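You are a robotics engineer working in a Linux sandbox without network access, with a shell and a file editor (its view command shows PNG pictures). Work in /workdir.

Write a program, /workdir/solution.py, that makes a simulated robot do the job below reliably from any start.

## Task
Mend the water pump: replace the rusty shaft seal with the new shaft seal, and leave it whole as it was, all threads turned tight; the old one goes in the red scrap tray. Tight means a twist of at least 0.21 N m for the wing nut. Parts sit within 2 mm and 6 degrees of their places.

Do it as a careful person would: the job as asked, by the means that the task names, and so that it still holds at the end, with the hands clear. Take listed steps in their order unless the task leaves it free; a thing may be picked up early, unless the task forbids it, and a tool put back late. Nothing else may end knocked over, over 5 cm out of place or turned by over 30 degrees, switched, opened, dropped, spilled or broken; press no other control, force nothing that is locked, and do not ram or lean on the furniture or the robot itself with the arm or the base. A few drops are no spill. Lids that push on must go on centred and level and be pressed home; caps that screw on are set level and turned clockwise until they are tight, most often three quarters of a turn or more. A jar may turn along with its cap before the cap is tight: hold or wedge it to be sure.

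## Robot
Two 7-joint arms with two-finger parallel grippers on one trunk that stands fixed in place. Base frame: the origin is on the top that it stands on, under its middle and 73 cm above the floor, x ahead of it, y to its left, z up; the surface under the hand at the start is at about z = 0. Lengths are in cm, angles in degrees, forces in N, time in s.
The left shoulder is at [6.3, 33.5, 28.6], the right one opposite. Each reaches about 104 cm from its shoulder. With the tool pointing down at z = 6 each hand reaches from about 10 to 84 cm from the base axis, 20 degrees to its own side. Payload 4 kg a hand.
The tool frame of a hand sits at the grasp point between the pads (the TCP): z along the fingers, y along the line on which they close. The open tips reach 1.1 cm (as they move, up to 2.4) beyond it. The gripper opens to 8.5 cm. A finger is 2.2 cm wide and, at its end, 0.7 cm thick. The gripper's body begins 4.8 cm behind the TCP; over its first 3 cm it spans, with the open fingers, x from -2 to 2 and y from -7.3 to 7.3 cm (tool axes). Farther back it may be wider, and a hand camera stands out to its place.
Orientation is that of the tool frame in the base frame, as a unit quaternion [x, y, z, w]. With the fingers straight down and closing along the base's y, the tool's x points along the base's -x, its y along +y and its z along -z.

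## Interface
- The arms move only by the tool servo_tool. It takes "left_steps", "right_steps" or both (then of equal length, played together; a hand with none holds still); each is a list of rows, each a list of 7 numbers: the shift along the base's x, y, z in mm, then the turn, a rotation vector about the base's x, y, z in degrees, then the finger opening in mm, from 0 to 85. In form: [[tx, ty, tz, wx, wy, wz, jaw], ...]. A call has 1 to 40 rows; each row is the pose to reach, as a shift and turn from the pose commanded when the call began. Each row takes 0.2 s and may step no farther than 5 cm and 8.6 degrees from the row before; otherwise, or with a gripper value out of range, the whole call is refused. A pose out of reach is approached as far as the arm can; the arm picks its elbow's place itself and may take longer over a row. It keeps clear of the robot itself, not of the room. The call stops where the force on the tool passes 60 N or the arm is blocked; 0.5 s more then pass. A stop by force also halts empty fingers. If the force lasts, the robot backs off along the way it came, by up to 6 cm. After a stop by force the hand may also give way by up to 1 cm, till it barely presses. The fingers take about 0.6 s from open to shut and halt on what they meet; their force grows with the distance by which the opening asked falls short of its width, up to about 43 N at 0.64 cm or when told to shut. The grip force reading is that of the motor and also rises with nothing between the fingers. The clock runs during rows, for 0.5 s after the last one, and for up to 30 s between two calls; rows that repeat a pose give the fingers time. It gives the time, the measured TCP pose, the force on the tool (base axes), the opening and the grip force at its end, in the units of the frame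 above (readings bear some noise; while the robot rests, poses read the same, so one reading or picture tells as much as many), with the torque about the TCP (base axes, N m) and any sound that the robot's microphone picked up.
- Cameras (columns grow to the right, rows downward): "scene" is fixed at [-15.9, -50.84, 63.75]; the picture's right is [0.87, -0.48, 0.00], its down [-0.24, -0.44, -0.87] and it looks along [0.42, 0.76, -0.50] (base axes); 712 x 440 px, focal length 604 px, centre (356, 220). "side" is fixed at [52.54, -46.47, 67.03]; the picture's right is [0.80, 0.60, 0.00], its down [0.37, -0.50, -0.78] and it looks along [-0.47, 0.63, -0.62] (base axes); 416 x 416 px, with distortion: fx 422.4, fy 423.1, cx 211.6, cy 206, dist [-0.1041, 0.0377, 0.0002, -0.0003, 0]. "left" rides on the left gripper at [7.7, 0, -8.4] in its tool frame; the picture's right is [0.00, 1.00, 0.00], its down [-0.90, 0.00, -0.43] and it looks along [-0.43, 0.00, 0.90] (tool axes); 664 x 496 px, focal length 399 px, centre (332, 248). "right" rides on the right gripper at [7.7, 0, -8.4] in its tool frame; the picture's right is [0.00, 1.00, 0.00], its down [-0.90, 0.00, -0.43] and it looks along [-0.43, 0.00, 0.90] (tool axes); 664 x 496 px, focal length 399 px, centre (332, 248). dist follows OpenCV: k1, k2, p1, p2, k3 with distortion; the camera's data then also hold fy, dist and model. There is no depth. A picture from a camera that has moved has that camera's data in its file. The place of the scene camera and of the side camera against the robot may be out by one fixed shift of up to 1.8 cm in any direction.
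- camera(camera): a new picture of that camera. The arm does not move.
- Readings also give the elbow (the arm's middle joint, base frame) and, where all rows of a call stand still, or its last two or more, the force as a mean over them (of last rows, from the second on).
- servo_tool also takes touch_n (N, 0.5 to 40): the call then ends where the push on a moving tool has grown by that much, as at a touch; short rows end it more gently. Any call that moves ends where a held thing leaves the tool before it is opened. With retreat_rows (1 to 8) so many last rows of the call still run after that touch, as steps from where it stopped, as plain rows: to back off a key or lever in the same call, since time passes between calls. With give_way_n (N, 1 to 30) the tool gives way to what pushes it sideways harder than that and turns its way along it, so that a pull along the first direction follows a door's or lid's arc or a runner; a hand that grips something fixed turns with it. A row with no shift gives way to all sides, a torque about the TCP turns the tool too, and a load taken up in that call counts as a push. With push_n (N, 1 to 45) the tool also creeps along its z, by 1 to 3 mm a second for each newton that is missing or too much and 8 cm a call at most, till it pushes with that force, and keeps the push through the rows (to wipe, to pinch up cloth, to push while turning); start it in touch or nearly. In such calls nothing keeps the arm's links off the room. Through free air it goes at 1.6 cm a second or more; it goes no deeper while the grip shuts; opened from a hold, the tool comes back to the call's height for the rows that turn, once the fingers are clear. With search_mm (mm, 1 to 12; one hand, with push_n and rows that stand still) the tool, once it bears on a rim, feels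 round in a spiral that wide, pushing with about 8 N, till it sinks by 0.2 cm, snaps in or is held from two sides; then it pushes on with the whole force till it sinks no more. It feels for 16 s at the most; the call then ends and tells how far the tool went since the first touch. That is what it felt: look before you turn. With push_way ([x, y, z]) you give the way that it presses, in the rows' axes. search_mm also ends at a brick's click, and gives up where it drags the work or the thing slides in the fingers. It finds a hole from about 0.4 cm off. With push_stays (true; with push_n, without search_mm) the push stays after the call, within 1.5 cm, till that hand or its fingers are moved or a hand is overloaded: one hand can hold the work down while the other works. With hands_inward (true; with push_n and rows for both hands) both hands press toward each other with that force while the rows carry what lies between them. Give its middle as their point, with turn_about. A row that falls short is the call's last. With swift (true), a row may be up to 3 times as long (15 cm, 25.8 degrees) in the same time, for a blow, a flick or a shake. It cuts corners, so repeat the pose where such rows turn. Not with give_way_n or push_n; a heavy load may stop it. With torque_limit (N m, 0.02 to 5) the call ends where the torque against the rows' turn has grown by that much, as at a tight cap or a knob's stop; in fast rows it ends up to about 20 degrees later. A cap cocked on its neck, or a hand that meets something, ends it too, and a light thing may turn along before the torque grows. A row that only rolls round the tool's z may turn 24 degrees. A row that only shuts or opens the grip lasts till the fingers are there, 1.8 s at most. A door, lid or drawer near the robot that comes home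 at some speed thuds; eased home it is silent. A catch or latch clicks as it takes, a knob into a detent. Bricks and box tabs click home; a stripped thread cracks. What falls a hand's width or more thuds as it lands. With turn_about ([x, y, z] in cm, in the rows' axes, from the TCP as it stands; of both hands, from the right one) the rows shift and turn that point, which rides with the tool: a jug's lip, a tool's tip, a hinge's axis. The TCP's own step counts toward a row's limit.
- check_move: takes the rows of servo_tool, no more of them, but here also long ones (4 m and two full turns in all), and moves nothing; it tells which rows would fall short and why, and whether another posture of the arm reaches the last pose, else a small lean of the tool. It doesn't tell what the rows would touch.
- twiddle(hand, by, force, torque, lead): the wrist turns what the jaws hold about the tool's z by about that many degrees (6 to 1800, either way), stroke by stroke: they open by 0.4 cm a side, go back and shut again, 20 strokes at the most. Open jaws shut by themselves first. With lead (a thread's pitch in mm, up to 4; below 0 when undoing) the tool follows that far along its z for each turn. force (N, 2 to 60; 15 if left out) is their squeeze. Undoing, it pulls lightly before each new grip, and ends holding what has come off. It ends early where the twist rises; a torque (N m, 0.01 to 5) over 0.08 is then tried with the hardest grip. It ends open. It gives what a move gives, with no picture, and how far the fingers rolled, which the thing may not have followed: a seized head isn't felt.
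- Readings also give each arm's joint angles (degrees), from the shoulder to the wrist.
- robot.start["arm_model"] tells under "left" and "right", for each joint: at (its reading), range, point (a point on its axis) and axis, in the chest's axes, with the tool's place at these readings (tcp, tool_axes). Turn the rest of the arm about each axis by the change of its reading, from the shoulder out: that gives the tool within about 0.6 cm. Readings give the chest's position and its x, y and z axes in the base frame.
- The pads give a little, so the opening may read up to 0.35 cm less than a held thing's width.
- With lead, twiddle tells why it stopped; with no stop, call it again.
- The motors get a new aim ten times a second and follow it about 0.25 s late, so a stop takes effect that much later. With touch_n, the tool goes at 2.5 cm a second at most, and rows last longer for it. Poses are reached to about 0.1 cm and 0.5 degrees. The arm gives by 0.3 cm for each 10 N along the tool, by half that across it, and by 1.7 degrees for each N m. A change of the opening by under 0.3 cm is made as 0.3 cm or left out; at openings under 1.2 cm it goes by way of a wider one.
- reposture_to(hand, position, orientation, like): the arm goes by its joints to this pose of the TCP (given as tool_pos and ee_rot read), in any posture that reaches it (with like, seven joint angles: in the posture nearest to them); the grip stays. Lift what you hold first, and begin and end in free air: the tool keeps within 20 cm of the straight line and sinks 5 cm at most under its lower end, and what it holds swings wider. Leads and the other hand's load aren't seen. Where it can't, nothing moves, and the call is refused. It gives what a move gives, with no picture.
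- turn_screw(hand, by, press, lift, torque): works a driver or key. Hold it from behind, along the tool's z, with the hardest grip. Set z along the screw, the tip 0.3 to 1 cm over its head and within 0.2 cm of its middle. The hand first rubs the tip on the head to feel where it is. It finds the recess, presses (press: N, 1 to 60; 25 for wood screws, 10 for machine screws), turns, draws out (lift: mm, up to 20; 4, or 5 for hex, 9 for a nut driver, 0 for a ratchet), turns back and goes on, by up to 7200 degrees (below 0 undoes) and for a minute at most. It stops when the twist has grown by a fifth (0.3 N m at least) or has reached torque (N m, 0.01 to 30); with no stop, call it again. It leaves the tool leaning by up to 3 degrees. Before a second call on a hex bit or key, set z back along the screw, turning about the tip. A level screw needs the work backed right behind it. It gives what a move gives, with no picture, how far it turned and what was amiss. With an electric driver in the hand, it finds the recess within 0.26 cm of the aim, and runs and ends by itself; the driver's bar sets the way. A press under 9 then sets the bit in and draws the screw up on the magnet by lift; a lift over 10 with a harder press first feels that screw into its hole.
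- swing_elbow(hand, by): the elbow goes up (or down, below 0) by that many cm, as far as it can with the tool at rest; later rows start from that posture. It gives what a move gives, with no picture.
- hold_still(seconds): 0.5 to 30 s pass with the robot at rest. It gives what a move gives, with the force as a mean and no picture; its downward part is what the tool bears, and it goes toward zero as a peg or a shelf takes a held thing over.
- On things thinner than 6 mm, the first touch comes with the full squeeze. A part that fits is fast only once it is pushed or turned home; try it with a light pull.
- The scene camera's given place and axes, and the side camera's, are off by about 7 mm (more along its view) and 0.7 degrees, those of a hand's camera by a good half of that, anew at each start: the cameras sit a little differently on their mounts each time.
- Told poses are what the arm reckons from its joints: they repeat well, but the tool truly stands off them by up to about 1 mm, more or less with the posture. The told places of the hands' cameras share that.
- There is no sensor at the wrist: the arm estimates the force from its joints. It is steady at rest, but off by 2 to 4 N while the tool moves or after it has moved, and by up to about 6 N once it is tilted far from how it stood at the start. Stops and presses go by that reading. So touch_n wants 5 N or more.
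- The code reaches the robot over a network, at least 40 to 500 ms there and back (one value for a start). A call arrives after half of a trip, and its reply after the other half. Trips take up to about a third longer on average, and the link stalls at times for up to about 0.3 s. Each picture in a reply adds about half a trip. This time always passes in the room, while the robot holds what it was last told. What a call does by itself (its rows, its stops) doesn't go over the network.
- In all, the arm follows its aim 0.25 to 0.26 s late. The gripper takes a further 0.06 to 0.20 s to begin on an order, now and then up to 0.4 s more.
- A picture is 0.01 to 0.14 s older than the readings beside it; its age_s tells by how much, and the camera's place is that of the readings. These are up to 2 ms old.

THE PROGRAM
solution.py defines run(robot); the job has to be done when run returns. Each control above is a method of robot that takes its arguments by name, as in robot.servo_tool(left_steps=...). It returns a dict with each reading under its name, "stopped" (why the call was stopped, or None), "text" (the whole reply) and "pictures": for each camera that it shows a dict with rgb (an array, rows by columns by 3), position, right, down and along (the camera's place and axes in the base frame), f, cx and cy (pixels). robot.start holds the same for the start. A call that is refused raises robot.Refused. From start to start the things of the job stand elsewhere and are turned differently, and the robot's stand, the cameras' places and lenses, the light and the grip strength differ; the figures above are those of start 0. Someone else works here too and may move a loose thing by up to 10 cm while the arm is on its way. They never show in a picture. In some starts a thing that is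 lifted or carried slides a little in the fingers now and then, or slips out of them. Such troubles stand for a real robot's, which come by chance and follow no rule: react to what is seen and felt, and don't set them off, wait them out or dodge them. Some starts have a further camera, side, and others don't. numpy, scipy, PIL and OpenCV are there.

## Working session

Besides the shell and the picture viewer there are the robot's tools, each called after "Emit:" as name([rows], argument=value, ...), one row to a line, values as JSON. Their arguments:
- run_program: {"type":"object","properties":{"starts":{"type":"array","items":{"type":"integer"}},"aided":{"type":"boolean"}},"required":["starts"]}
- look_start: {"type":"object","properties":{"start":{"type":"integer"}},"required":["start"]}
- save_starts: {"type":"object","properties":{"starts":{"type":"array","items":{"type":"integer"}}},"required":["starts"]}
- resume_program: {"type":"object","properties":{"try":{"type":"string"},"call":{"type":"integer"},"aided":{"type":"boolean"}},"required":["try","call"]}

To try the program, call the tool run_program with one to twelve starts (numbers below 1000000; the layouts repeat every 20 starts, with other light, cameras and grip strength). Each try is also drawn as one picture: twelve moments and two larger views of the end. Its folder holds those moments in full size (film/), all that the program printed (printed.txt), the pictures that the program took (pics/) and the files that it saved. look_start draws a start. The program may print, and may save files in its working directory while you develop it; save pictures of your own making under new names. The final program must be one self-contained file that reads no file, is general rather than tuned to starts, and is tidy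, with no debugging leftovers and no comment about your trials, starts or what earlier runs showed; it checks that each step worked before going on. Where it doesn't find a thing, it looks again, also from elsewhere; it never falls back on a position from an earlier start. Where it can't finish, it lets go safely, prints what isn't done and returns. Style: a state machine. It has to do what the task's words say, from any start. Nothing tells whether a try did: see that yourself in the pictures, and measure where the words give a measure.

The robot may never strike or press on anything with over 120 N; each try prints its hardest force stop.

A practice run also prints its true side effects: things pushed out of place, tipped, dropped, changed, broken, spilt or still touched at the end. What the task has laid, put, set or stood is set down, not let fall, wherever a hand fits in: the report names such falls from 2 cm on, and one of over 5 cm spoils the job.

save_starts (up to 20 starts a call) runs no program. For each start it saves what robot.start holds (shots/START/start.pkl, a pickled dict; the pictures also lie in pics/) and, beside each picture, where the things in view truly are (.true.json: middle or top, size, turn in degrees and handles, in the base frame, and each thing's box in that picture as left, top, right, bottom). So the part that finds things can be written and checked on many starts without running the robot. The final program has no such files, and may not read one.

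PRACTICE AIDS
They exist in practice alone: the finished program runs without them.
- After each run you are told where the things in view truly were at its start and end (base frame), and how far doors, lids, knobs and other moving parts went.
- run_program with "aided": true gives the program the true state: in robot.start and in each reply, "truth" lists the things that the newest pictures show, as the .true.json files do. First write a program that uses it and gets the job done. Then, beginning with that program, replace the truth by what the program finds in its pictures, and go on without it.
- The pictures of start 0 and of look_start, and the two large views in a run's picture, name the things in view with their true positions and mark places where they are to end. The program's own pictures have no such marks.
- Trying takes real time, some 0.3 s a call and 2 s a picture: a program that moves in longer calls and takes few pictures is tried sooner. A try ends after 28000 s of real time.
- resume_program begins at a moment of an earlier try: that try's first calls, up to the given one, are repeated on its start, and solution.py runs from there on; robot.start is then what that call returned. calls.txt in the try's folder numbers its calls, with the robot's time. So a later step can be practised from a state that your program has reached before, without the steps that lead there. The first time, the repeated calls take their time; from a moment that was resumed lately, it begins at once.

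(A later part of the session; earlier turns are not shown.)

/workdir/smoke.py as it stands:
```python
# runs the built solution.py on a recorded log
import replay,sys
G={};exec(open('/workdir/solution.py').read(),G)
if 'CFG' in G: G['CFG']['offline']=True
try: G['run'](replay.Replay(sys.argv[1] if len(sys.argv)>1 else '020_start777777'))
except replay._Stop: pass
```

```bash
cd /workdir && cat src/f_plan.py
```

```text
# ------------------------------------------------------------------ planning

HOVER = 5.0
NUT_OPENING = 4.5
RISES = (0, 3, 7, 12, 17, 23, 30)


class Grasp(Pose):
    """The tool's pose in the frame of a thing that is that wide between the pads."""

    def __init__(self, pose, width, awkwardness=0.0):
        super().__init__(pose.t, pose.R)
        self.width, self.opening, self.awkwardness = width, width + SLACK, awkwardness


def grasps(kind, pose):
    """All ways to take a thing as it lies, with the pads closing along a level line."""
    flat = abs(pose.lean - 90) > 75
    across = pose.R[:, 1] if flat else np.cross(UP, pose.R[:, 2])
    yaws = heading(across) - 90 + np.arange(0, 360, kind.step if flat else 15)
    for (rank, (point, size, drop)), yaw, tilt in product(enumerate(kind.handles), yaws, range(-50, 66, 5)):
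        tool = pose.inverse() @ tool_pose(pose(point), yaw, tilt)
        closing, lean = tool.R[:, 1] * np.sign(size), np.radians(abs(tilt))
        if np.linalg.norm(closing) < 0.89:
            continue
        width = np.linalg.norm(unit(closing) * size)
        from_side = min(1.1, drop / 2 / (np.sin(lean) + 1e-6))
        from_tip = (drop - from_side * np.sin(lean)) / np.cos(lean)
        tool = tool @ Pose((np.sign(tilt) * (1.1 - from_side), 0, from_tip - tip_reach(width)))
        awkwardness = max(abs(tilt), 180 - tool.lean) + 25 * (rank > 0) + 40 * abs(size - width).min()
        for aside, higher in product((0, 0.5, -0.5) if abs(tilt) < 10 else (0,), np.linspace(0, 0.65 * drop, 4)):
            shift = aside * tool.R[:, 0] + higher * pose.R[2]
            yield Grasp(tool.shifted(shift), width, awkwardness + 20 * abs(aside) + 30 * higher)


def lack(pose, grasp):
    """How far the hand has to rise for its fingers to clear level ground; infinite if more of it is too low."""
    balls = hand_balls(grasp.opening)
    heights = (pose @ grasp)(balls[:, :3])[:, 2] - balls[:, 3]
    return max(0.12 - heights.min(), 0.0) if heights[FINGER_BALLS:].min() > 0.3 else np.inf


def stances(kind, grasp, sway):
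    """Poses over level ground, leant by up to sway, in which the held thing can be let go."""
    axis = unit(np.cross(UP, grasp.R[:, 2]))
    leans = np.unique(np.minimum(np.arange(0, sway + 1, 9), int(180 - grasp.lean)))
    poses = [kind.grounded(spin(lean * axis)) for lean in leans]
    return [pose.raised(lack(pose, grasp)) for pose in poses if lack(pose, grasp) < 0.6]


def misfit(kind, grasp):
    """How far the pads would stand off the thing, or sink into it, in that grasp."""
    x, y, z = grasp.local(kind.shape.points).T
    between = y[(abs(x) < 1.1) & (z < tip_reach(grasp.width))]
    return abs(abs(between).max(initial=0) - grasp.width / 2)


def placings(spots, poses):
    """For each pose over level ground and each spot, the group of its turns about the vertical."""
    return [[upright(*spot, yaw=yaw) @ pose for yaw in range(0, 360, 20)] for pose in poses for spot in spots]


class Planner:
    """Finds poses and ways that keep an arm clear of everything. One arm works at a time."""

    def __init__(self, arms, scene):
        self.arms, self.scene = arms, scene

    def other(self, arm):
        return self.arms[self.arms[0] is arm]

    def rest_pose(self, arm):
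        """High up beside the robot, with the narrow side of the shoulder toward the pump."""
        return arm.drawn_in(-arm.sign * np.clip(abs(heading(arm.shoulder - self.scene.pump.t)), 85, 135), 0)

    def gaps(self, arm, tools, width, but=None, load=None):
        """For each tool pose, the gaps round the hand, the forearm and a body in the hand."""
        balls = hand_balls(width)
        if load:
            corners = load[1](load[0].corners[::4])
            balls = np.vstack([balls, np.c_[corners, np.zeros(len(corners))]])
        points = np.array([np.vstack([tool(balls[:, :3]), np.linspace(*arm.links(arm.posture(tool))[1:], 5)])
                           for tool in tools])
        own_shoulder = np.linalg.norm(points - arm.shoulder, axis=-1) - 9.5
        idle = self.other(arm)
        resting = upright(*idle.shoulder[:2], 0, self.rest_pose(idle).yaw)
        bodies = self.scene.bodies(but, (MOUNTED, LOOSE)) + [(RESTING_ARM, resting), (BACKGROUND, Pose())]
        nearest = np.min([distance_to(bodies, points, 9), own_shoulder, points[..., 2]], 0)
        return nearest - np.r_[balls[:, 3], [5.5] * 5]

    def crowding(self, arm, pose, grasp, but=None, rise=HOVER, margin=0.2):
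        """How tight it is for the hand to come down on a thing at that pose; infinite if it can't."""
        tools = [(pose @ grasp).raised(h) for h in np.linspace(0, rise, 4)]
        if not (arm.reaches(tools[0]) and arm.reaches(tools[-1])):
            return np.inf
        gaps = self.gaps(arm, tools, grasp.opening, but).min(0)
        free = gaps.min() > min(margin, 0.08) and gaps[FINGER_BALLS:].min() > margin
        return np.exp(-gaps / 1.2).sum() if free else np.inf

    def way(self, arm, goal, load=None):
        """A free way, straight up, across and straight down to the goal: the poses across, or None."""
        def gap(tools):
            return self.gaps(arm, tools, arm.width, load=load).min()

        def rises(tool):
            least = min(gap([tool]) - 0.1, 0.1)
            return [h for h in RISES
                    if h == 0 or arm.reaches(tool.raised(h)) and gap(line(tool, tool.raised(h), 2)) > least]

        start = arm.pose
        heights = sorted(product(rises(start), rises(goal)),
                         key=lambda h: sum(h) + 3 * max(start.t[2] + h[0], goal.t[2] + h[1]))
        ends = [[arm.drawn_in(trunk, posture[5]) for trunk in (posture[0], arm.sign * 55)]
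                for posture in (arm.posture(start), arm.posture(goal))]
        for margin, detour, (up, down) in product((2.2, 1.2, 0.2), [(), *product(*ends)], heights):
            stops = [start.raised(up), *detour, goal.raised(down)]
            if gap(stops) > margin:
                across = stops[:1] + [tool for pair in zip(stops, stops[1:]) for tool in arm.arc(*pair)]
                if gap(across[::2]) > margin:
                    return across
        return None

    def retrace(self, arm, load):
        """Takes the hand out of a corner by the way that it last came."""
        back = arm.arc(arm.pose, arm.trail[-1][-1]) + arm.trail.pop()[::-1] if arm.trail else []
        if not back or self.gaps(arm, back, arm.width, load=load).min() < 0:
            raise Setback("there is no free way")
        arm.glide(*back)

    def travel(self, arm, goal, load=None):
        """Moves the hand to the goal, up and over what is in the way."""
        idle = self.other(arm)
        if np.linalg.norm(idle.pose.t - self.rest_pose(idle).t) > 5:
            idle.swing(self.rest_pose(idle))
        while not (across := self.way(arm, goal, load)):
            self.retrace(arm, load)
        arm.glide(*across)
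        arm.trail.append(across)
        arm.swing(across[-1])
        if across[-1].t[2] > goal.t[2] + 0.1:
            arm.glide(goal)

    def in_view(self, tool, points, but):
        """Whether most of the points are in sight of the camera of a hand at that pose."""
        return in_sight(tool(CAMERA_MOUNT.t), points, self.scene.bodies(but)).mean() > 0.75

    def lookouts(self, arm, points, but):
        """Free tool poses from which the camera has the points in sight, the handiest first."""
        for distance in (28, 38):
            back = Pose(-CAMERA_MOUNT(UP * distance))
            tools = [tool_pose(points.mean(0), yaw, tilt) @ back for yaw in range(0, 360, 15) for tilt in (-15, 0, 15)]
            for tool in sorted(filter(arm.reaches, tools), key=lambda tool: arm.effort(arm.pose, tool)):
                if self.gaps(arm, [tool], WIDE_OPEN).min() > 2.4 and self.in_view(tool, points, but):
                    yield tool

    def landings(self, arm, thing, grasp, goals):
        """Those of the goals at which the thing can be let go from that grasp, the best first."""
        for margin, group in product((2.4, 0.4), goals):
            reached = [pose for pose in group if arm.reaches(pose @ grasp)]
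            for pose in sorted(reached, key=lambda pose: arm.effort(thing.pose @ grasp, pose @ grasp)):
                if np.isfinite(self.crowding(arm, pose, grasp, thing, HOVER + 3, margin)):
                    yield pose

    def transfer(self, arm, thing, options, goals):
        """The best of the grasps that takes the thing to one of the goals that it has for that grasp."""
        rated = []
        for grasp in options:
            cost, tool = self.crowding(arm, thing.pose, grasp), (thing.pose @ grasp).raised(HOVER)
            if np.isfinite(cost):
                blind = thing.state == LOOSE and not self.in_view(tool, thing.cloud, thing)
                rated.append((-cost - grasp.awkwardness / 5 - 10 * blind - arm.effort(arm.pose, tool) / 400, grasp))
        return next((g for _, g in best(rated, len(rated)) if any(self.landings(arm, thing, g, goals(g)))), None)

    def sweep(self, arm, nut):
        """The least and greatest yaw between which the hand can turn to and fro over a nut."""
        point = (self.scene.pump @ nut.seat).t + UP * 3.3
        yaws = heading(point - arm.shoulder) + np.arange(12.5, 350, 5)
        tools = [tool_pose(point, yaw) for yaw in yaws]
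        free = (self.gaps(arm, tools, NUT_OPENING, nut).min(1) > 0.05) & [arm.reaches(t) for t in tools]
        for n in range(39, 31, -1):
            firsts = [i for i in range(len(yaws) - n) if free[i:i + n + 1].all()]
            if firsts:
                i = firsts[len(firsts) // 2]
                return yaws[i], yaws[i + n]
        return None
```

```bash
cd /workdir && sed -n 1,380p src/g_job.py
```

```text
# ------------------------------------------------------------ the state machine

TO_PUMP, TO_TRAY, TO_BENCH, TO_OPEN = "pump", "tray", "bench", "open"
OVERVIEWS = [((27, 16.5, 47), 0), ((30, 22, 50), 25), ((20, 14, 50), -20)]
BENCH_TOUR = [(5, -20), (-8, -14), (30, -25), (25, -42), (48, -38), (40, 0),
              (30, 25), (48, 35), (25, 42), (5, 20), (-8, 14)]
AWKWARDNESS = (0, 4, 17, 32, 55, 80, 110, 300)
PITCH, THREAD_TURNS = 0.1, 6
THREAD_TOP = NUT_SEAT + PITCH * THREAD_TURNS
PINCH_HEIGHT = 2.62

# The fingers turn a wing nut like a spanner: SPANNER_GAP apart, with the wings between them.
# The wings then pry them open with about 30 N for each N m of twist.
SPANNER_GAP, SPANNER_PLAY, SPANNER_HEIGHT = 1.2, 19.0, 3.55
SEATED_SQUEEZE, TIGHT_SQUEEZE = 3.0, 14.5
TIGHT_TWIST = 0.21


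class Job:
    """Each state is a method that returns the next one."""

    def __init__(self, robot):
        self.robot = robot
        self.arms = [Arm(robot, "left"), Arm(robot, "right")]
        self.scene = Scene()
        self.planner = Planner(self.arms, self.scene)
        self.arm = self.main_arm = self.arms[0]
        self.thing = self.target = self.grasp = self.goal = None
        self.sure_hold = False
        self.overviews, self.shunned, self.tries = [], [], Counter()

    def run(self):
        state = self.survey
        while state:
            try:
                state = state()
            except (Setback, self.robot.Refused) as trouble:
                print(f"{state.__name__}: {trouble}")
                state = self.recover if state != self.let_go else self.report
            except Stuck as trouble:
                print(f"Giving up: {trouble}.")
                state = self.let_go

    def count(self, what, limit):
        """Keeps a step from being tried without end."""
        self.tries[what] += 1
        if self.tries[what] > limit:
            raise Stuck(f"could not {what}")
        return self.tries[what]

    def look(self):
        view = self.arm.look()
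        if self.arm.lens.calibrated:
            self.scene.review(view)
        return view

    def use(self, arm):
        """Makes this the working arm."""
        if arm is not self.arm:
            self.planner.travel(self.arm, self.planner.rest_pose(self.arm))
            self.arm = arm
        if not arm.lens.calibrated:
            self.calibrate()

    def calibrate(self):
        """Finds the working camera's true place, and the pump's, from views all round the pump."""
        arm, scene = self.arm, self.scene
        views = [view for view in self.overviews if view.lens is arm.lens]
        for k, offset in enumerate(((-3, 3), (3, -3), (-3, -3), (3, 3))):
            point = scene.pump((*offset, 24.5))
            wanted = heading(point - arm.shoulder) - arm.sign * (50 + 85 * k)
            tools = [tool_pose(point + UP * h, wanted + d) for d in (0, 20, -20, 40, -40) for h in (0, 6)]
            free = [t for t in tools if arm.reaches(t) and self.planner.gaps(arm, [t], arm.width).min() > 2.5]
            if free:
                self.planner.travel(arm, free[0])
                views.append(arm.look())
        arm.lens.offset = np.mean([view.offset for view in views], 0)
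        scene.shift_pump(fit(views, scene.assembly(), scene.pump, (1, 1, 0, 0, 0, 5), span=1.5, lens=arm.lens))
        if sum(view.edge_score(scene.assembly()) > 0.45 for view in views) < 3:
            raise Setback("the pictures of the pump do not agree")
        arm.lens.calibrated = True
        for view in views:
            scene.review(view)
        self.overviews = []

    # ---- finding things

    def survey(self):
        """Looks over the bench with both hands and finds the pump."""
        (x, y, z), yaw = OVERVIEWS[self.count("find the pump", len(OVERVIEWS)) - 1]
        scene = self.scene
        for arm in self.arms:
            arm.swing(tool_pose((x, -arm.sign * y, z), arm.sign * yaw, 15))
        views = [arm.look() for arm in self.arms]
        self.overviews += views
        scene.leaflet = find_leaflet(self.overviews)
        found = best(f for view in views for f in detect(view, KINDS["pump"], scene.fixtures()))
        if not found or found[0][0] < SURE:
            return self.survey
        pump = found[0][1]
        scene.place_pump(upright(*pump.t[:2], 0, pump.yaw))
        for view in self.overviews:
            scene.note_bench(view)
        self.arm = self.main_arm = min(self.arms, key=lambda arm: abs(apart(arm.shoulder, pump.t) - 48))
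        self.calibrate()
        return self.choose

    def look_at(self, points, views):
        """Adds a picture of the points to the views, from a place that none of them was taken from."""
        for arm in (self.main_arm, self.planner.other(self.main_arm)):
            for tool in self.planner.lookouts(arm, points, self.thing):
                if all(apart(tool(CAMERA_MOUNT.t), view.pose.t) > 12 for view in views):
                    self.use(arm)
                    if arm.jaw < WIDE_OPEN and self.planner.gaps(arm, [arm.pose], WIDE_OPEN).min() > 0.5:
                        arm.set_jaw(WIDE_OPEN)
                    self.planner.travel(arm, tool)
                    views.append(self.look())
                    return

    def examine(self, point, views):
        """Looks at a sighting from three sides, and fits the thing to these pictures."""
        thing, others = self.thing, self.scene.bodies(self.thing)
        guess = Pose(point - thing.kind.middle)
        close = [view for view in views if view.scale_at(point) > 10 and view.covers(thing.kind, guess, others)]
        for _ in range(3 - len(close)):
            self.look_at(guess(thing.kind.cloud), close)
        if len(close) > 1 and thing.state != LOOSE:
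            self.scene.relocate(thing, close[-4:])

    def search(self):
        """Looks for a lost thing: round where it was, then all over the bench."""
        thing, scene = self.thing, self.scene
        self.count(f"find the {thing.name}", 16)
        places = [(*thing.middle[:2], scene.top_at(thing.middle) + 1)] * 3 if thing.pose else []
        places += [scene.pump(point) for point in ((-4, -12, 1), (-12, 0, 1), (-4, 12, 1), (11, 0, 1), (0, 0, 17))]
        places += [(x, y, 1) for x, y in BENCH_TOUR]
        views, examined = [], []
        for place in places:
            self.look_at(np.array([place]), views)
            for point in sightings(views[-6:], thing.kind, scene.bodies(thing)) if len(views) > 2 else []:
                if thing.state != LOOSE and all(apart(point, other) > 3 for other in examined):
                    examined.append(point)
                    self.examine(point, views)
            if thing.state == LOOSE:
                return self.choose
        self.count(f"find the {thing.name} anywhere", 1)
        return self.search

    # ---- deciding

    def choose(self):
        """Takes the next step from the state that the pump is in."""
        scene = self.scene
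        strays = scene.those(FALLEN) + [t for t in scene.things if t.astray and t is not scene.old_seal]
        if strays:
            self.thing, self.target = strays[0], TO_BENCH
        elif scene.old_seal.state == MOUNTED:
            stack = (*scene.nuts, scene.cover, scene.impeller, scene.old_seal)
            self.thing = next(thing for thing in stack if thing.state == MOUNTED)
            self.target = TO_TRAY if self.thing is scene.old_seal else TO_BENCH
        elif not scene.scrapped():
            self.thing, self.target = scene.old_seal, TO_TRAY
        elif scene.unfinished():
            self.thing, self.target = scene.unfinished()[0], TO_PUMP
        else:
            return self.withdraw
        if self.target == TO_TRAY and scene.tray.state == MISSING:
            self.thing = scene.tray
        if self.thing.state in (MISSING, FALLEN):
            return self.search
        if self.thing.state == MOUNTED and self.target == TO_PUMP:
            return self.tighten if self.thing.threaded else self.start_thread
        return self.undo if self.thing.threaded else self.plan

    def goals(self, grasp):
        """Groups of poses in which the thing may be let go from that grasp, the better groups first."""
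        scene, thing = self.scene, self.thing
        if self.target == TO_PUMP:
            seat = scene.pump @ thing.seat
            if thing not in scene.nuts:
                return [[seat]] if thing.kind.period else placings([seat.t], [Pose()])
            sweep = self.planner.sweep(self.main_arm, thing)
            return [[upright(*seat.t[:2], THREAD_TOP, sweep[1] - back + half) for half in (0, 180)]
                    for back in (10, 50) if sweep]
        if self.target == TO_TRAY:
            spots = [scene.tray.pose((x, 0, TRAY_FLOOR)) for x in (0, 2.5, -2.5)]
        else:
            spots = scene.free_spots(thing, self.main_arm)
        return placings(spots, stances(thing.kind, grasp, 180 if self.target == TO_OPEN else thing.kind.sway))

    def is_shunned(self, arm, tool):
        return any(arm is other and apart(tool.t, t.t) < 2 and np.linalg.norm(spin_of(tool.R @ t.R.T)) < 20
                   for other, t in self.shunned)

    def plan(self):
        """Picks an arm and a grasp. What can't go all the way goes by the bench, or first into the open."""
        thing, main, other = self.thing, self.main_arm, self.planner.other(self.main_arm)
        self.count(f"bring the {thing.name} to the {self.target}", 16)
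        routes = [(TO_PUMP, main, 17)] if self.target == TO_PUMP else []
        routes += [(TO_TRAY, main, 300)] if self.target == TO_TRAY else []
        routes += [(target, arm, 300) for arm in (main, other)
                   for target in (TO_BENCH, TO_OPEN)[:1 + thing.astray]]
        routes.sort(key=lambda route: sum(arm is route[1] for arm, _ in self.shunned) // 3)
        every = list(grasps(thing.kind, thing.pose))
        for self.target, arm, limit in routes:
            for low, high in zip(AWKWARDNESS, AWKWARDNESS[1:]):
                options = [g for g in every if low <= g.awkwardness < min(high, limit)
                           and not self.is_shunned(arm, thing.pose @ g)]
                self.grasp = self.planner.transfer(arm, thing, options, self.goals)
                if self.grasp:
                    self.use(arm)
                    return self.approach
        return self.make_room

    def make_room(self):
        """Where no grasp is left: moves a neighbour away, or allows those that failed once more."""
        thing, scene, tried = self.thing, self.scene, self.shunned
        self.shunned = []
        if thing is scene.old_seal and scene.over_tray(thing.middle):
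            thing.dropped = False
            return self.choose
        for nearness, self.thing in best((t.kind.radius - apart(t.middle, thing.middle), t)
                                         for t in scene.those(LOOSE) if t not in (thing, scene.tray)):
            if nearness > -7:
                self.target = TO_BENCH
                return self.plan
        if not tried:
            raise Stuck(f"no hand can get at the {thing.name}")
        return self.choose

    # ---- moving a thing

    def approach(self):
        """Goes to the thing and makes sure that it is still there."""
        arm, thing, planner = self.arm, self.thing, self.planner
        tool = thing.pose @ self.grasp
        self.shunned.append((arm, tool))
        arm.set_jaw(self.grasp.opening)
        lookout = tool.raised(HOVER)
        if thing.state == LOOSE and not planner.in_view(lookout, thing.cloud, thing):
            lookout = next(planner.lookouts(arm, thing.cloud, thing), lookout)
        planner.travel(arm, lookout)
        view = self.look()
        if thing.state == MOUNTED:
            self.scene.inspect(view, thing)
        self.shunned.pop()
        now = thing.pose @ self.grasp
        moved = apart(now.t, tool.t) > 1 or np.linalg.norm(spin_of(now.R @ tool.R.T)) > 20
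        free = np.isfinite(planner.crowding(arm, thing.pose, self.grasp, margin=-0.05))
        return self.take if thing.state in (MOUNTED, LOOSE) and free and not moved else self.choose

    def take(self):
        """Closes on the thing and lifts it clear."""
        arm, thing = self.arm, self.thing
        tool, state = thing.pose @ self.grasp, thing.state
        self.shunned.append((arm, tool))
        if np.linalg.norm(arm.pose.t - tool.raised(HOVER).t) > 2:
            self.planner.travel(arm, tool.raised(HOVER))
        arm.glide(tool.raised(HOVER - 1.5))
        if arm.feel(tool.t[2], 10) < 0.2:
            arm.set_jaw(0)
        self.sure_hold = abs(arm.width - self.grasp.width) < 0.35 and not thing.astray
        if arm.jaw or arm.width < 0.2 or state == MOUNTED and not self.sure_hold:
            thing.state = MOUNTED if state == MOUNTED else FALLEN
            raise Setback(f"the fingers did not get the {thing.name}")
        thing.state, arm.load_width, self.shunned = HELD, arm.width, []
        foot = thing.kind.lowest(thing.pose)
        if foot > 5 and arm.feel(tool.t[2] + max(thing.pin_top - foot, 0) + 0.5, 15) > 0.3:
            arm.glide(tool)
            thing.state, thing.threaded = state, state == MOUNTED and thing in self.scene.nuts
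            raise Setback(f"the {thing.name} does not come off")
        arm.glide(arm.pose.raised(2.2), step=1)
        return self.carry if self.sure_hold else self.find_hold

    def find_hold(self):
        """Looks how a thing that may have tumbled as the fingers shut now sits between them."""
        arm, kind = self.arm, self.thing.kind
        view = arm.look()
        middle = (view.tool @ self.grasp.inverse())(kind.middle)
        found = [(score, Grasp(pose.inverse() @ view.tool, arm.width))
                 for score, pose in locate([view], kind, middle, self.scene.bodies(self.thing))]
        found = [(score - misfit(kind, grasp) / 4, grasp) for score, grasp in found]
        _, self.grasp = best([*found, (SURE - 0.1, Grasp(self.grasp, arm.width))])[0]
        return self.carry

    def check_hold(self, view):
        """Measures how the thing sits in the fingers; tells whether that worked."""
        thing, tool = self.thing, view.tool
        others, expected = self.scene.bodies(thing), tool @ self.grasp.inverse()
        guesses = [expected.turned(yaw) for yaw in ((0, -7, 7) if thing.kind.period else (0,))]
        (score, thing.pose), (slid, pose) = (
            best(settle([view], thing.kind, guess, freedom, others, span, tool.R) for guess in guesses)[0]
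            for freedom, span in ((GRIPPED, 0.3), (SLID, 1.2)))
        if slid > score + 0.06:
            score, thing.pose = slid, pose
        if score > SURE - 0.15:
            self.grasp = Grasp(thing.pose.inverse() @ tool, self.grasp.width)
        return score > SURE - 0.15

    def carry(self):
        """Brings the thing over the best goal that there is a way to."""
        arm, thing, grasp = self.arm, self.thing, self.grasp
        self.count(f"carry the {thing.name}", 30)
        thing.pose, load = arm.pose @ grasp.inverse(), (thing.kind.shape, grasp.inverse())
        for self.goal in islice(self.planner.landings(arm, thing, grasp, self.goals(grasp)), 12):
            rise = thing.pin_top - self.goal.t[2] + 2.2 if self.target == TO_PUMP else HOVER
            tool = (self.goal @ grasp).raised(rise)
            if self.planner.way(arm, tool, load):
                self.planner.travel(arm, tool, load)
                return self.line_up if self.target == TO_PUMP else self.check_spot
        self.target = TO_OPEN if self.target == TO_BENCH else TO_BENCH
        return self.carry

    def line_up(self):
        """Measures the held thing and the pump in one picture."""
        scene, view = self.scene, self.arm.look()
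        if not self.check_hold(view):
            self.target = TO_BENCH
            return self.carry
        scene.refit_pump(view)
        self.goal = Pose((scene.pump @ self.thing.seat).t, self.goal.R).at_height(self.goal.t[2])
        return self.mount

    def check_spot(self):
        """Makes sure that the held thing can be set down where the hand is."""
        arm, thing, scene = self.arm, self.thing, self.scene
        view, tray, planned = arm.look(), scene.tray.pose, self.goal
        self.sure_hold &= self.check_hold(view)
        scene.review(view)
        if self.target == TO_TRAY and (scene.tray.state != LOOSE or apart(tray.t, scene.tray.pose.t) > 0.7):
            self.target = TO_TRAY if scene.tray.state == LOOSE else TO_BENCH
            return self.carry
        held = arm.pose.raised(-HOVER) @ self.grasp.inverse()
        self.goal = held.raised(max(thing.kind.lowest(planned) - thing.kind.lowest(held), 0))
        room = distance_to(scene.bodies(thing), self.goal.raised(0.6)(thing.kind.shape.corners), 1).min()
        free = room > 0.5 and np.isfinite(self.planner.crowding(arm, self.goal, self.grasp, thing))
        return self.set_down if free and held.lean < planned.lean + 12 else self.carry

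    def release(self, pose, state):
        self.thing.pose, self.thing.state, self.thing.dropped = pose, state, False
        self.arm.set_jaw(self.grasp.opening)
        self.arm.lift(HOVER)

    def set_down(self):
        """Lowers the thing till it touches, and lets go."""
        arm, thing, goal = self.arm, self.thing, self.goal
        early = all(arm.feel((goal @ self.grasp).t[2] - 0.8, force) > 1.5 for force in (6, 9))
        stands = self.sure_hold and goal.lean < 15 and not early
        self.release(upright(*goal.t[:2], self.scene.floor(thing, goal.t), goal.yaw), LOOSE if stands else FALLEN)
        self.look()
        return self.choose

    def mount(self):
        """Slips the thing over its shaft or studs and presses it home."""
        arm, thing, scene = self.arm, self.thing, self.scene
        tool = self.goal @ self.grasp
        above = tool.raised(thing.pin_top - self.goal.t[2] + 0.8)
        arm.glide(above, step=0.8)
        if arm.feel(tool.t[2] - 0.5, 7) > 0.9:
            arm.find_hole()
        if arm.pose.t[2] > tool.t[2] + 0.4:
            arm.glide(arm.pose.at_height(above.t[2] + 1.4), step=0.8)
            return self.carry
        if thing is scene.new_seal:
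            arm.feel(tool.t[2] - 1.5, 24)
        self.release(self.goal, MOUNTED)
        if abs(scene.inspect(arm.look(), thing) - self.goal.t[2]) > 0.2:
            thing.state = LOOSE
            raise Setback(f"the {thing.name} is not on its seat")
        return self.choose

    # ---- the wing nuts

    def over_nut(self, way, across):
        """Goes over the nut, ready to turn it that way. Gives the hand's yaw and where it has to stop."""
        arm, nut = self.main_arm, self.thing
        self.use(arm)
        sweep = self.planner.sweep(arm, nut)
        if not sweep:
            raise Stuck(f"there is no room to turn the {nut.name}")
```

```bash
cd /workdir && sed -n '381,$p' src/g_job.py
```

```text
        first, last = sweep[::way]

        def aligned():
            return first + way * (way * (nut.pose.yaw + across - first) % 180)

        arm.set_jaw(NUT_OPENING)
        self.planner.travel(arm, tool_pose(nut.pose.t + UP * (HOVER + 2.5), aligned()))
        self.scene.inspect(arm.look(), nut)
        arm.roll(aligned() - (first + wrap(arm.pose.yaw - first - way * 90) + way * 90))
        arm.glide(tool_pose(nut.pose.t + UP * (HOVER + 0.5), aligned()))
        return aligned(), first, last

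    def fit_spanner(self, way):
        yaw, first, last = self.over_nut(way, 90 + way * 10)
        if self.arm.feel(self.thing.pose.t[2] + SPANNER_HEIGHT, 10) > 0.2:
            raise Setback(f"the fingers met something over the {self.thing.name}")
        return last - yaw, way * min(abs(last - first), 170 + SPANNER_PLAY)

    def drive(self, angle, **options):
        """Turns the spanner by the angle, following the thread. Tells how much of it is left."""
        arm, nut = self.arm, self.thing
        start = arm.pose
        arm.roll(angle, PITCH * angle / 380, None if arm.jaw == SPANNER_GAP else SPANNER_GAP, **options)
        left = angle / 2 - wrap(arm.pose.yaw - start.yaw - angle / 2)
        nut.pose = upright(*nut.pose.t[:2], arm.pose.t[2] - SPANNER_HEIGHT,
                           arm.pose.yaw - 90 - np.sign(angle) * SPANNER_PLAY)
        return left

    def leave_nut(self):
        """Lets go of the nut and tells the height of its foot."""
        self.arm.set_jaw(NUT_OPENING)
        self.arm.glide(self.arm.pose.raised(HOVER - 1), step=2)
        return self.scene.inspect(self.arm.look(), self.thing)

    def undo(self):
        """Turns a nut off its thread; it stays loose on the stud."""
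        arm, nut = self.arm, self.thing
        self.count(f"undo the {nut.name}", 5)
        angle, stroke = self.fit_spanner(1)
        nut.tight = False
        needed = 360 * max(THREAD_TOP - nut.pose.t[2], 0) / PITCH + 180
        for _ in range(60):
            left = self.drive(angle)
            needed -= angle - left
            angle = left
            if left < 10:
                if needed < 0:
                    break
                top = THREAD_TOP + SPANNER_HEIGHT
                arm.roll(left - stroke, min(top - arm.pose.t[2], 0), NUT_OPENING)
                needed, angle = needed + stroke - 180, stroke
        nut.threaded = self.leave_nut() < THREAD_TOP - 0.15
        return self.choose

    def start_thread(self):
        """Presses a nut lightly on its thread and turns it in."""
        arm, nut = self.arm, self.thing
        self.count(f"start the {nut.name} on its thread", 5)
        yaw, _, last = self.over_nut(-1, 0)
        if arm.feel(nut.pose.t[2] + PINCH_HEIGHT, 10) > 0.2:
            raise Setback(f"the fingers met something over the {nut.name}")
        arm.set_jaw(0)
        arm.glide(arm.pose.raised(-0.08))
        arm.roll(last - yaw, -0.07)
        nut.pose = upright(*nut.pose.t, arm.pose.yaw)
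        nut.threaded = True
        self.leave_nut()
        return self.run_down

    def run_down(self):
        """Spins a started nut down to about a turn over its seat."""
        arm, nut = self.arm, self.thing
        angle, stroke = self.fit_spanner(-1)
        for k in range(2 * THREAD_TURNS - 2):
            if k:
                arm.roll(-stroke, 0, NUT_OPENING)
            if self.drive(stroke if k else angle, torque_limit=0.5) < -5 or arm.squeeze > SEATED_SQUEEZE:
                break
        nut.threaded = self.leave_nut() < THREAD_TOP - 0.02 * k
        return self.choose

    def tighten(self):
        """Turns a nut on in small steps till its twist pries the fingers hard enough."""
        arm, nut = self.arm, self.thing
        self.count(f"tighten the {nut.name}", 6)
        angle, stroke = self.fit_spanner(-1)
        arm.set_jaw(SPANNER_GAP)
        for _ in range(90):
            if arm.squeeze >= TIGHT_SQUEEZE:
                break
            if angle > -3:
                arm.roll(angle - stroke, 0, NUT_OPENING)
                arm.set_jaw(SPANNER_GAP)
                angle = stroke
            step = max(angle, -4 if arm.squeeze > SEATED_SQUEEZE else -18)
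            angle -= step - self.drive(step)
        firm, loaded = arm.squeeze >= TIGHT_SQUEEZE, arm.twist()
        arm.set_jaw(NUT_OPENING)
        twist, height = loaded - arm.twist(), self.leave_nut()
        print(f"The {nut.name} took a twist of {twist:.2f} N m.")
        nut.threaded = height < THREAD_TOP - 0.1
        nut.tight = firm and twist > TIGHT_TWIST and height < NUT_SEAT + 0.2
        return self.choose

    # ---- setbacks and the end

    def recover(self):
        """Backs off after a setback and takes stock of the hand."""
        self.count("get past the setbacks", 30)
        arm, thing = self.arm, self.thing
        if not self.main_arm.lens.calibrated:
            return self.survey
        if thing and thing.state == HELD:
            arm.set_jaw(0)
            thing.pose = arm.pose @ self.grasp.inverse()
            if arm.width > 0.2:
                arm.load_width = arm.width
                arm.lift(3)
                return self.carry
            thing.state, thing.dropped = FALLEN, True
        if arm.jaw <= SPANNER_GAP:
            arm.set_jaw(NUT_OPENING if arm.jaw else arm.width + SLACK)
        arm.lift(HOVER if arm.pose.t[2] < 22 else 0)
        self.look()
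        return self.choose

    def let_go(self):
        """Sets down what the hand still holds, and takes the hand away."""
        arm, thing = self.arm, self.thing
        if thing and thing.state == HELD:
            spots = self.scene.free_spots(thing, arm)
            tools = [tool_pose((*spot, 14), arm.pose.yaw + yaw) for spot in spots for yaw in (0, 90, 180, 270)]
            for tool in [tool for tool in tools if arm.reaches(tool)][:1]:
                self.planner.travel(arm, tool, (thing.kind.shape, self.grasp.inverse()))
            arm.feel(2.5, 7)
        arm.set_jaw(min(arm.width + 2.5, WIDE_OPEN))
        arm.feel(max(arm.pose.t[2], 26), 15)
        return self.report

    def withdraw(self):
        self.arm.feel(32, 15)
        return self.report

    def report(self):
        scene = self.scene
        left = [f"the {thing.name} is not " + ("tight" if thing.state == MOUNTED else "on the pump")
                for thing in scene.unfinished()]
        left += ["the rusty seal is not in the scrap tray"] * (not scene.scrapped())
        print("Not done: " + "; ".join(left) + "." if left else "The pump is mended.")


def run(robot):
    Job(robot).run()
```

```bash
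cd /workdir; cat x_drop.py; cat harness.py; cat drops.py; cat pl.sh
```

```text
# practice drops: opens the gripper on the way; skips the threading to save time
def hook(j):
    g=np.random.default_rng(int(abs(j.arms[0].pose.t[0])*1000+abs(j.arms[1].pose.t[1])*100)+SEED);drops=Counter()
    glide=Arm.glide
    def gl(a,*tools,**k):
        import sys
        f=sys._getframe(2)
        if f.f_code.co_name=='carry' and len(tools)>1 and j.sure_hold and j.thing.state==HELD:
            key=(j.thing.name,j.scene.old_seal.state==MOUNTED)
            drops[key]+=1
            if drops[key]<=NDROP and g.random()<PDROP.get(j.thing.name.split()[-1],0):
                n=g.integers(1,len(tools)+1);glide(a,*tools[:n]);w=a.load_width;a.load_width=0
                print('DROP',j.thing.name,_fp(a.pose))
                a.jaw=a.width+g.uniform(.3,1.5)
                a.follow(line(a.pose,tools[min(n,len(tools)-1)],3.2)+[tools[min(n,len(tools)-1)]]*2,checked=False);a.set_jaw(0);a.load_width=w;a.check_load();tools=tools[n:] or tools[-1:]
        return glide(a,*tools,**k)
    Arm.glide=gl
    def start_thread(j):
        j.thing.threaded=j.thing.tight=True;return j.choose
    if SKIP: Job.start_thread=start_thread
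CFG['hook']=hook;SEED=0;NDROP=1;SKIP=True;PDROP=dict(nut=.6,cover=.4,impeller=.5,seal=.9)

# ======== dev harness (not part of the final program)
import pickle as _pk, time as _tm, traceback as _tb, base64 as _b64, zlib as _zl, io as _io
np.set_printoptions(suppress=True,precision=2,linewidth=200)
CFG=dict(stop=None,snap=None,hook=None)
_S=dict(n=0,t=0,log=[],snaps={},truth=None,pic=0,last=None)
def _fp(p): return 'None' if p is None else '(%.2f %.2f %.2f y%.1f l%.1f)'%(*p.t,wrap(p.yaw),p.lean)
class _Proxy:
    def __init__(s,robot): s._r=robot;s.start=robot.start;s.Refused=robot.Refused
    def __getattr__(s,name):
        def call(**k):
            _S['n']+=1
            try: r=getattr(s._r,name)(**k)
            except s.Refused as e:
                _S['log'].append((name,k,str(e)));print('   !! refused',name,str(e)[:300]);raise
            q={a:b for a,b in r.items() if a!='pictures'};q['pictures']={c:{a:b for a,b in p.items() if a!='rgb'} for c,p in (r.get('pictures') or {}).items()}
            _S['log'].append((name,k,q));_S['t']=r.get('t',_S['t'])
            if name=='camera': _S['truth']=r.get('truth');_S['pic']+=1
            else:
                ex=[l for l in r['text'].split('\n') if l and not l.startswith(('t:','left_','right_','chest')) and 'allow a turn' not in l and 'changed by as much as was asked' not in l]
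                if ex: print('   >> #%d'%_S['n'],name,' | '.join(ex)[:330])
            return r
        return call
class _P(_pk.Pickler):
    def persistent_id(s,o):
        if isinstance(o,_Proxy): return ('robot',)
        if isinstance(o,View): return ('none',)
        if isinstance(o,Kind): return ('kind',[k for k,v in KINDS.items() if v is o][0])
        if isinstance(o,type) and globals().get(o.__name__) is o and o.__name__!='Counter': return ('cls',o.__name__)
        if isinstance(o,np.ndarray) and o.ndim==3: return ('none',)
def _dump(job):
    f=_io.BytesIO();_P(f).dump(job);return _zl.compress(f.getvalue())
def _undump(b,robot):
    class U(_pk.Unpickler):
        def persistent_load(s,i): return {'robot':lambda:robot,'none':lambda:None,'kind':lambda:KINDS[i[1]],'cls':lambda:globals()[i[1]]}[i[0]]()
    job=U(_io.BytesIO(_zl.decompress(b))).load();job.overviews=[];[t.__dict__.setdefault("dropped",False) for t in job.scene.things];[a.__dict__.setdefault("trail",[]) for a in job.arms];return job
_TN={'cover':'cover','impeller':'impeller','rusty seal':'rusty','new seal':'new shaft','scrap tray':'tray'}
def _true(thing):
    T=[t for t in _S['truth'] or [] if _TN.get(thing.name,'nut') in t['name'] and 'centre' in t]
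    if not T or thing.pose is None: return ''
    c=thing.pose((thing.kind.shape.low+thing.kind.shape.high)/2);t=min(T,key=lambda t:np.linalg.norm(c-t['centre']))
    return 'err %s ty%.0f tl%s'%(c-t['centre'],wrap(t['yaw']+90),t['tilt'])
def _wrap(cls,name,before=None,after=None):
    f=getattr(cls,name)
    def g(*a,**k):
        m=before(*a,**k) if before else None
        r=f(*a,**k)
        if after: after(r,m,*a,**k)
        return r
    g.__name__=name;setattr(cls,name,g)
class _Stop(BaseException): pass
def _state(name):
    def before(job):
        print('[%s] #%d t%.0f cpu%.0f'%(name,_S['n'],_S['t'],_tm.process_time()),job.arm.side,job.thing and job.thing.name,job.target,_fp(job.arm.pose),'w%.2f'%job.arm.width)
        _S['snaps'].setdefault(_S['n'],(name,_S['pic'],_dump(job)))
        if CFG['stop'] and CFG['stop'](name,job): raise _Stop()
    _wrap(Job,name,before)
import inspect as _in
for _n in STATES: _state(_n)
def _rv(shown,m,scene,view,*a):
    for t,(st,p) in zip(scene.things,m):
        if t.state!=st or (p is not None and np.linalg.norm(p.t-t.pose.t)>.25): print('   pic%d review'%(_S['pic']-1),t.name,st,'->',t.state,_fp(t.pose),'s%.2f'%view.score(t.kind,t.pose,scene.bodies(t)),_true(t))
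_wrap(Scene,'review',lambda s,*a:[(t.state,t.pose) for t in s.things],_rv)
_wrap(Scene,'inspect',None,lambda r,m,s,v,t:print('   pic%d inspect'%(_S['pic']-1),t.name,_fp(t.pose),'s%.2f'%v.score(t.kind,t.pose,s.bodies(t)),_true(t)))
_wrap(Job,'check_hold',lambda j,v:v.tool@j.grasp.inverse(),lambda r,m,j,v:print('   pic%d hold'%(_S['pic']-1),r,_fp(j.thing.pose),'slid',(j.thing.middle-m(j.thing.kind.middle))@v.tool.R,spin_of(j.thing.pose.R@m.R.T)@v.tool.R,'s%.2f'%v.score(j.thing.kind,j.thing.pose,j.scene.bodies(j.thing)),_true(j.thing)))
def _fh(r,m,j):
    t=j.thing;t.pose=j.arm.measured@j.grasp.inverse();print('   pic%d hold'%(_S['pic']-1),'Found' if (j.grasp.t!=m).any() else 'Unknown',_fp(t.pose),'slid 0 0 0 0 0 0 misfit%.2f'%misfit(t.kind,j.grasp),_true(t))
_wrap(Job,'find_hold',lambda j:j.grasp.t,_fh)
_wrap(Scene,'relocate',None,lambda r,m,s,t,vs:print('   pic%d relocate'%(_S['pic']-1),t.name,t.state,*([_fp(t.pose),'s%.2f'%np.mean([v.score(t.kind,t.pose,s.bodies(t)) for v in vs]),_true(t)] if t.state==LOOSE else [])))
_wrap(Job,'calibrate',None,lambda r,m,j:print('   calibrated',j.arm.side,_fp(j.scene.pump),j.arm.lens.error.t,spin_of(j.arm.lens.error.R),'leaflet',_fp(j.scene.leaflet)))
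_wrap(Arm,'feel',None,lambda r,m,a,z,f:r>.01 and print('   feel short %.2f at z %.2f'%(r,a.pose.t[2]),a.reading('contact_force')))
_wrap(Job,'drive',None,lambda r,m,j,a,**k:(j.arm.squeeze>2.5 or abs(r)>1) and print('   drive %.0f left %.0f g%.1f'%(a,r,j.arm.squeeze),j.arm.reading('torque')[2],j.arm.reading('contact_force')))
def run(robot):
    robot=_Proxy(robot)
    try:
        if CFG['snap']:
            name,_,b=_pk.loads(_b64.b64decode(CFG['snap']));job=_undump(b,robot);state=getattr(job,name)
        else: job=Job(robot);state=None
        if CFG['hook']: state=CFG['hook'](job) or state
        if state: job.survey=state
        job.run()
    except _Stop: print('dev stop')
    except Exception: print(_tb.format_exc())
    finally:
        if not CFG.get('offline'):
            _pk.dump(dict(start={k:v for k,v in robot.start.items() if k!='pictures'},log=_S['log'],snaps=_S['snaps']),open('log.pkl','wb'));print('\n'*2000)
import sys,re,glob,os
num=lambda s:[float(x) for x in re.findall(r'-?\d+\.?\d*',s)]
for d in sorted(sum((glob.glob(f'/workdir/runs/{a}') for a in sys.argv[1:]),[]),key=lambda d:num(d)):
    T=[l.strip() for l in open(d+'/printed.txt').read().split('\n') if l];o='';on=False
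    for l in T:
        l=l.replace(' wing nut',' nut')
        if l.startswith('DROP'): a=num(l);o+='\n  DROP %s(%.0f,%.0f,%.0f) '%(l[5:].split('(')[0],*a[:3]);on=l[5:].split(' (')[0]
        elif not on: 
            if l.startswith('Giving'): o+='\n  '+l
        elif l.startswith('[search]'): o+='S'+l.split()[1]+' '
        elif ' relocate ' in l:
            if 'fallen' in l or 'missing' in l: o+='no '
            else: a=num(l.split('(')[1]);o+='@(%.0f,%.0f,%.1f l%.0f s%.2f%s) '%(*a[:3],a[4],a[5],' ERR%.1f tl%.0f'%(max(map(abs,a[6:9])),a[10]) if len(a)>10 and (max(map(abs,a[6:9]))>.6 or abs(a[10]-a[4])>12) else '')
        elif l.startswith('[approach]'):
            if on in l: o+='a'
            else: o+=' => next';on=False
        elif l.startswith('[take]'): a=num(l.split('(')[1]);o+='T%s(%s %s t%.0f w%.1f) '%(l.split()[1],l.split()[4][0],l.split(' (')[0].split()[-1],180-a[4],a[5]-1.3)
        elif l.startswith('[carry]'): o+='c%s '%l.split()[-1]
        elif l.startswith('[recover]'): o+='R%s '%l.split()[-1]
        elif l.startswith('[set_down]'): o+='D(t%.0f) '%(180-num(l.split('(')[1])[4])
        elif l.startswith('[mount]'): o+='M '
        elif ' hold ' in l: o+='h%s(l%.0f/%s) '%(l.split()[2][0],num(l.split('(')[1])[4],l.split('tl')[-1] if 'tl' in l else '')
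        elif re.match(r'\w+: ',l) and 'lost what' not in l: o+='!'+l[:40]+' '
        elif l.startswith('Giving'): o+=l
    print(os.path.basename(d),o.replace('Rw0.00 ','').replace('take: the fingers did not get the','miss'))
#!/bin/bash
# compact log
grep . runs/$1/printed.txt | grep -v '^\[\(choose\|plan\)\]' | sed -e 's/; the commanded pose is now the measured one//; s/servo_tool //; s/ cpu[0-9]*//; s/ wing nut/ nut/; s/ l180.0//; s/ (left hand)//; s/the left tool went since the first touch/went/' | cut -c1-${2:-170}
```

```bash
cd /workdir && sed -n 48,72p src/c_view.py; python3 build.py final && python3 smoke.py; ls runs | tail -30; cat build.py; cat replay.py; cat reloc.py
```

```text
        self.error = Pose()
        self.offset = np.zeros(3)
        self.calibrated = False
        self.bench = None


class View:
    """A picture of a hand camera, with the place it was taken from."""

    def __init__(self, picture, tcp, width, lens):
        self.rgb = cv2.GaussianBlur(np.asarray(picture["rgb"], np.float32), (0, 0), 0.8)
        self.size = np.array(self.rgb.shape[1::-1])
        self.f = picture["f"]
        self.centre = np.array([picture["cx"], picture["cy"]]) - 0.5
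        axes = np.c_[picture["right"], picture["down"], picture["along"]]
        self.told = Pose(picture["position"], Rotation.from_matrix(axes).as_matrix())
        self.offset = (self.told @ CAMERA_MOUNT.inverse()).t - tcp
        self.lens = lens
        r, g, b = np.moveaxis(np.log(self.rgb + 2), -1, 0)
        self.colour = np.dstack([r - g, g - b, g])
        gx, gy = (cv2.Sobel(self.rgb, -1, i, 1 - i, scale=1 / 8) for i in (1, 0))
        xx, xy, yy = (gx * gx).mean(2), (gx * gy).mean(2), (gy * gy).mean(2)
        floor = (1.2 + 0.02 * self.rgb.mean(2)) ** 2
        self.grain = np.dstack([xx - yy, 2 * xy]) / (xx + yy + floor)[..., None]
        fingers = self.silhouette([(finger_shape(width), self.tool)])
1759 lines
carry: the left arm fell short
replay ends at 65 servo_tool
022_start41
022_start43
022_start44
022_start45
022_start46
022_start48
022_start49
022_start53
022_start56
022_start57
023_start41
023_start43
023_start44
023_start45
023_start46
023_start48
023_start49
023_start53
023_start56
023_start57
024_start41
024_start44
024_start45
024_start46
024_start47
024_start49
024_start51
024_start52
024_start53
024_start56
"""build.py final | dev [extra.py ...] [@run:call]"""
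import sys,glob,re,pickle,base64
def source(): return ''.join(open(f).read() for f in sorted(glob.glob('/workdir/src/*.py')))
def dev_source():
    s=source();job=s[s.index('class Job'):]
    names=re.findall(r'    def (\w+)\(self\):',job)
    states=[n for n in names if re.search(r'self\.%s\b(?!\()'%n,job)]
    return s+'\nSTATES=%r\n'%states+open('/workdir/harness.py').read()
if __name__=='__main__':
    s=source() if sys.argv[1]=='final' else dev_source()
    for a in sys.argv[2:]:
        if a[0]=='@':
            run,n=a[1:].split(':');s+="\nCFG['snap']=%r\n"%base64.b64encode(pickle.dumps(pickle.load(open(f'/workdir/runs/{run}/log.pkl','rb'))['snaps'][int(n)]))
        else: s+='\n'+(open(a).read() if a.endswith('.py') else a)+'\n'
    open('/workdir/solution.py','w').write(s);exec(s,{'__name__':'x'});print(len(s.split('\n')),'lines')
"""replay.py run [run...]: runs the present source on a recorded log, as long as the calls agree"""
import os;os.environ['OMP_NUM_THREADS']=os.environ['OPENBLAS_NUM_THREADS']='1'
import sys,pickle,glob,time,build
from mont import mont
exec(build.dev_source());CFG['offline']=True
class Replay:
    class Refused(Exception): pass
    def __init__(s,d,n=0):
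        s.d=pickle.load(open(f'/workdir/runs/{d}/log.pkl','rb'));s.log=s.d['log'];s.n=n
        s.files=[f for f in sorted(glob.glob(f'/workdir/runs/{d}/pics/*.png'),key=lambda f:int(os.path.basename(f).split('_')[0])) if '/000_' not in f]
        s.start=next((r for k,a,r in s.log[:n][::-1] if k not in('camera','check_move') and isinstance(r,dict)),s.d['start'])
    def __getattr__(s,name):
        def call(**k):
            if s.n>=len(s.log) or s.log[s.n][0]!=name: print('replay ends at',s.n,name);raise _Stop()
            r=s.log[s.n][2];s.n+=1
            if isinstance(r,str): raise s.Refused(r)
            if name=='camera':
                s.file=s.files[sum(l[0]=='camera' for l in s.log[:s.n])-1];s.raw=r['pictures'][k['camera']]['rgb']=cv2.imread(s.file)[...,::-1]
            return r
        return call
def at(d,n):
    """job at the snapshot n"""
    r=Replay(d,n);name,pic,b=r.d['snaps'][n];_S['n']=n;_S['pic']=pic;j=_undump(b,_Proxy(r));j.rep=r;return j,name
def next_view(j,skip=0):
    r=j.rep
    for _ in range(skip+1):
        while r.log[r.n][0]!='camera':
            if isinstance(r.log[r.n][2],dict) and r.log[r.n][0]!='check_move':
                for a in j.arms: a.reply=r.log[r.n][2]
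            r.n+=1
        v=[a for a in j.arms if a.side==r.log[r.n][1]['camera']][0].look()
    v.raw=r.raw;v.file=r.file;return v
def draw(v,bodies,others=(),sc=3,half=70):
    c=v.project(bodies[0][1].t).astype(int);x0,y0=np.clip(c-half,0,v.size-2*half)
    im=cv2.resize(v.raw[y0:y0+2*half,x0:x0+2*half,::-1],None,fx=sc,fy=sc,interpolation=cv2.INTER_CUBIC)
    for q in (v.visible_edges(bodies,list(others))[1]+.5-(x0,y0))*sc-.5: cv2.circle(im,(int(round(q[0])),int(round(q[1]))),1,(255,0,255),-1)
    return im
__all__=[k for k in globals() if not k.startswith('__')]
if __name__=='__main__':
    for d in sys.argv[1:]:
        print('=====',d);_S.update(n=0,pic=0)
        if ':' in d:
            j,name=at(d.split(':')[0],int(d.split(':')[1]));j.survey=getattr(j,name)
            try: j.run()
            except _Stop: pass
        else: run(Replay(d))
"""reloc.py run:call ... : replays searches, draws the fits"""
from replay import *
import replay,sys
ims=[]
_rl=Scene.relocate
def rl(s,thing,views):
    _rl(s,thing,views)
    print('  relocate',thing.name,thing.state,_fp(thing.pose),'low %.2f'%thing.kind.lowest(thing.pose),[round(v.score(thing.kind,thing.pose,s.bodies(thing)),2) for v in views],_true(thing))
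    for v in (views+views[-1:]*3)[:4]: ims.append(draw(v,[thing.body],s.bodies(thing),sc=300/(2*H[thing.kind.shape]),half=H[thing.kind.shape]))
H={NUT:50,IMPELLER:75,COVER:150,NEW_SEAL:50,OLD_SEAL:50}
Scene.relocate=rl
_lk=Arm.look
def lk(a):
    v=_lk(a);v.raw=a.robot._r.raw;return v
Arm.look=lk
for d in sys.argv[1:]:
    j,name=at(d.split(':')[0],int(d.split(':')[1]))
    try: j.search()
    except (_Stop,Setback) as e: print(e)
cv2.imwrite('v/reloc.png',np.vstack([np.hstack(ims[i:i+4]) for i in range(0,len(ims),4)]))
```

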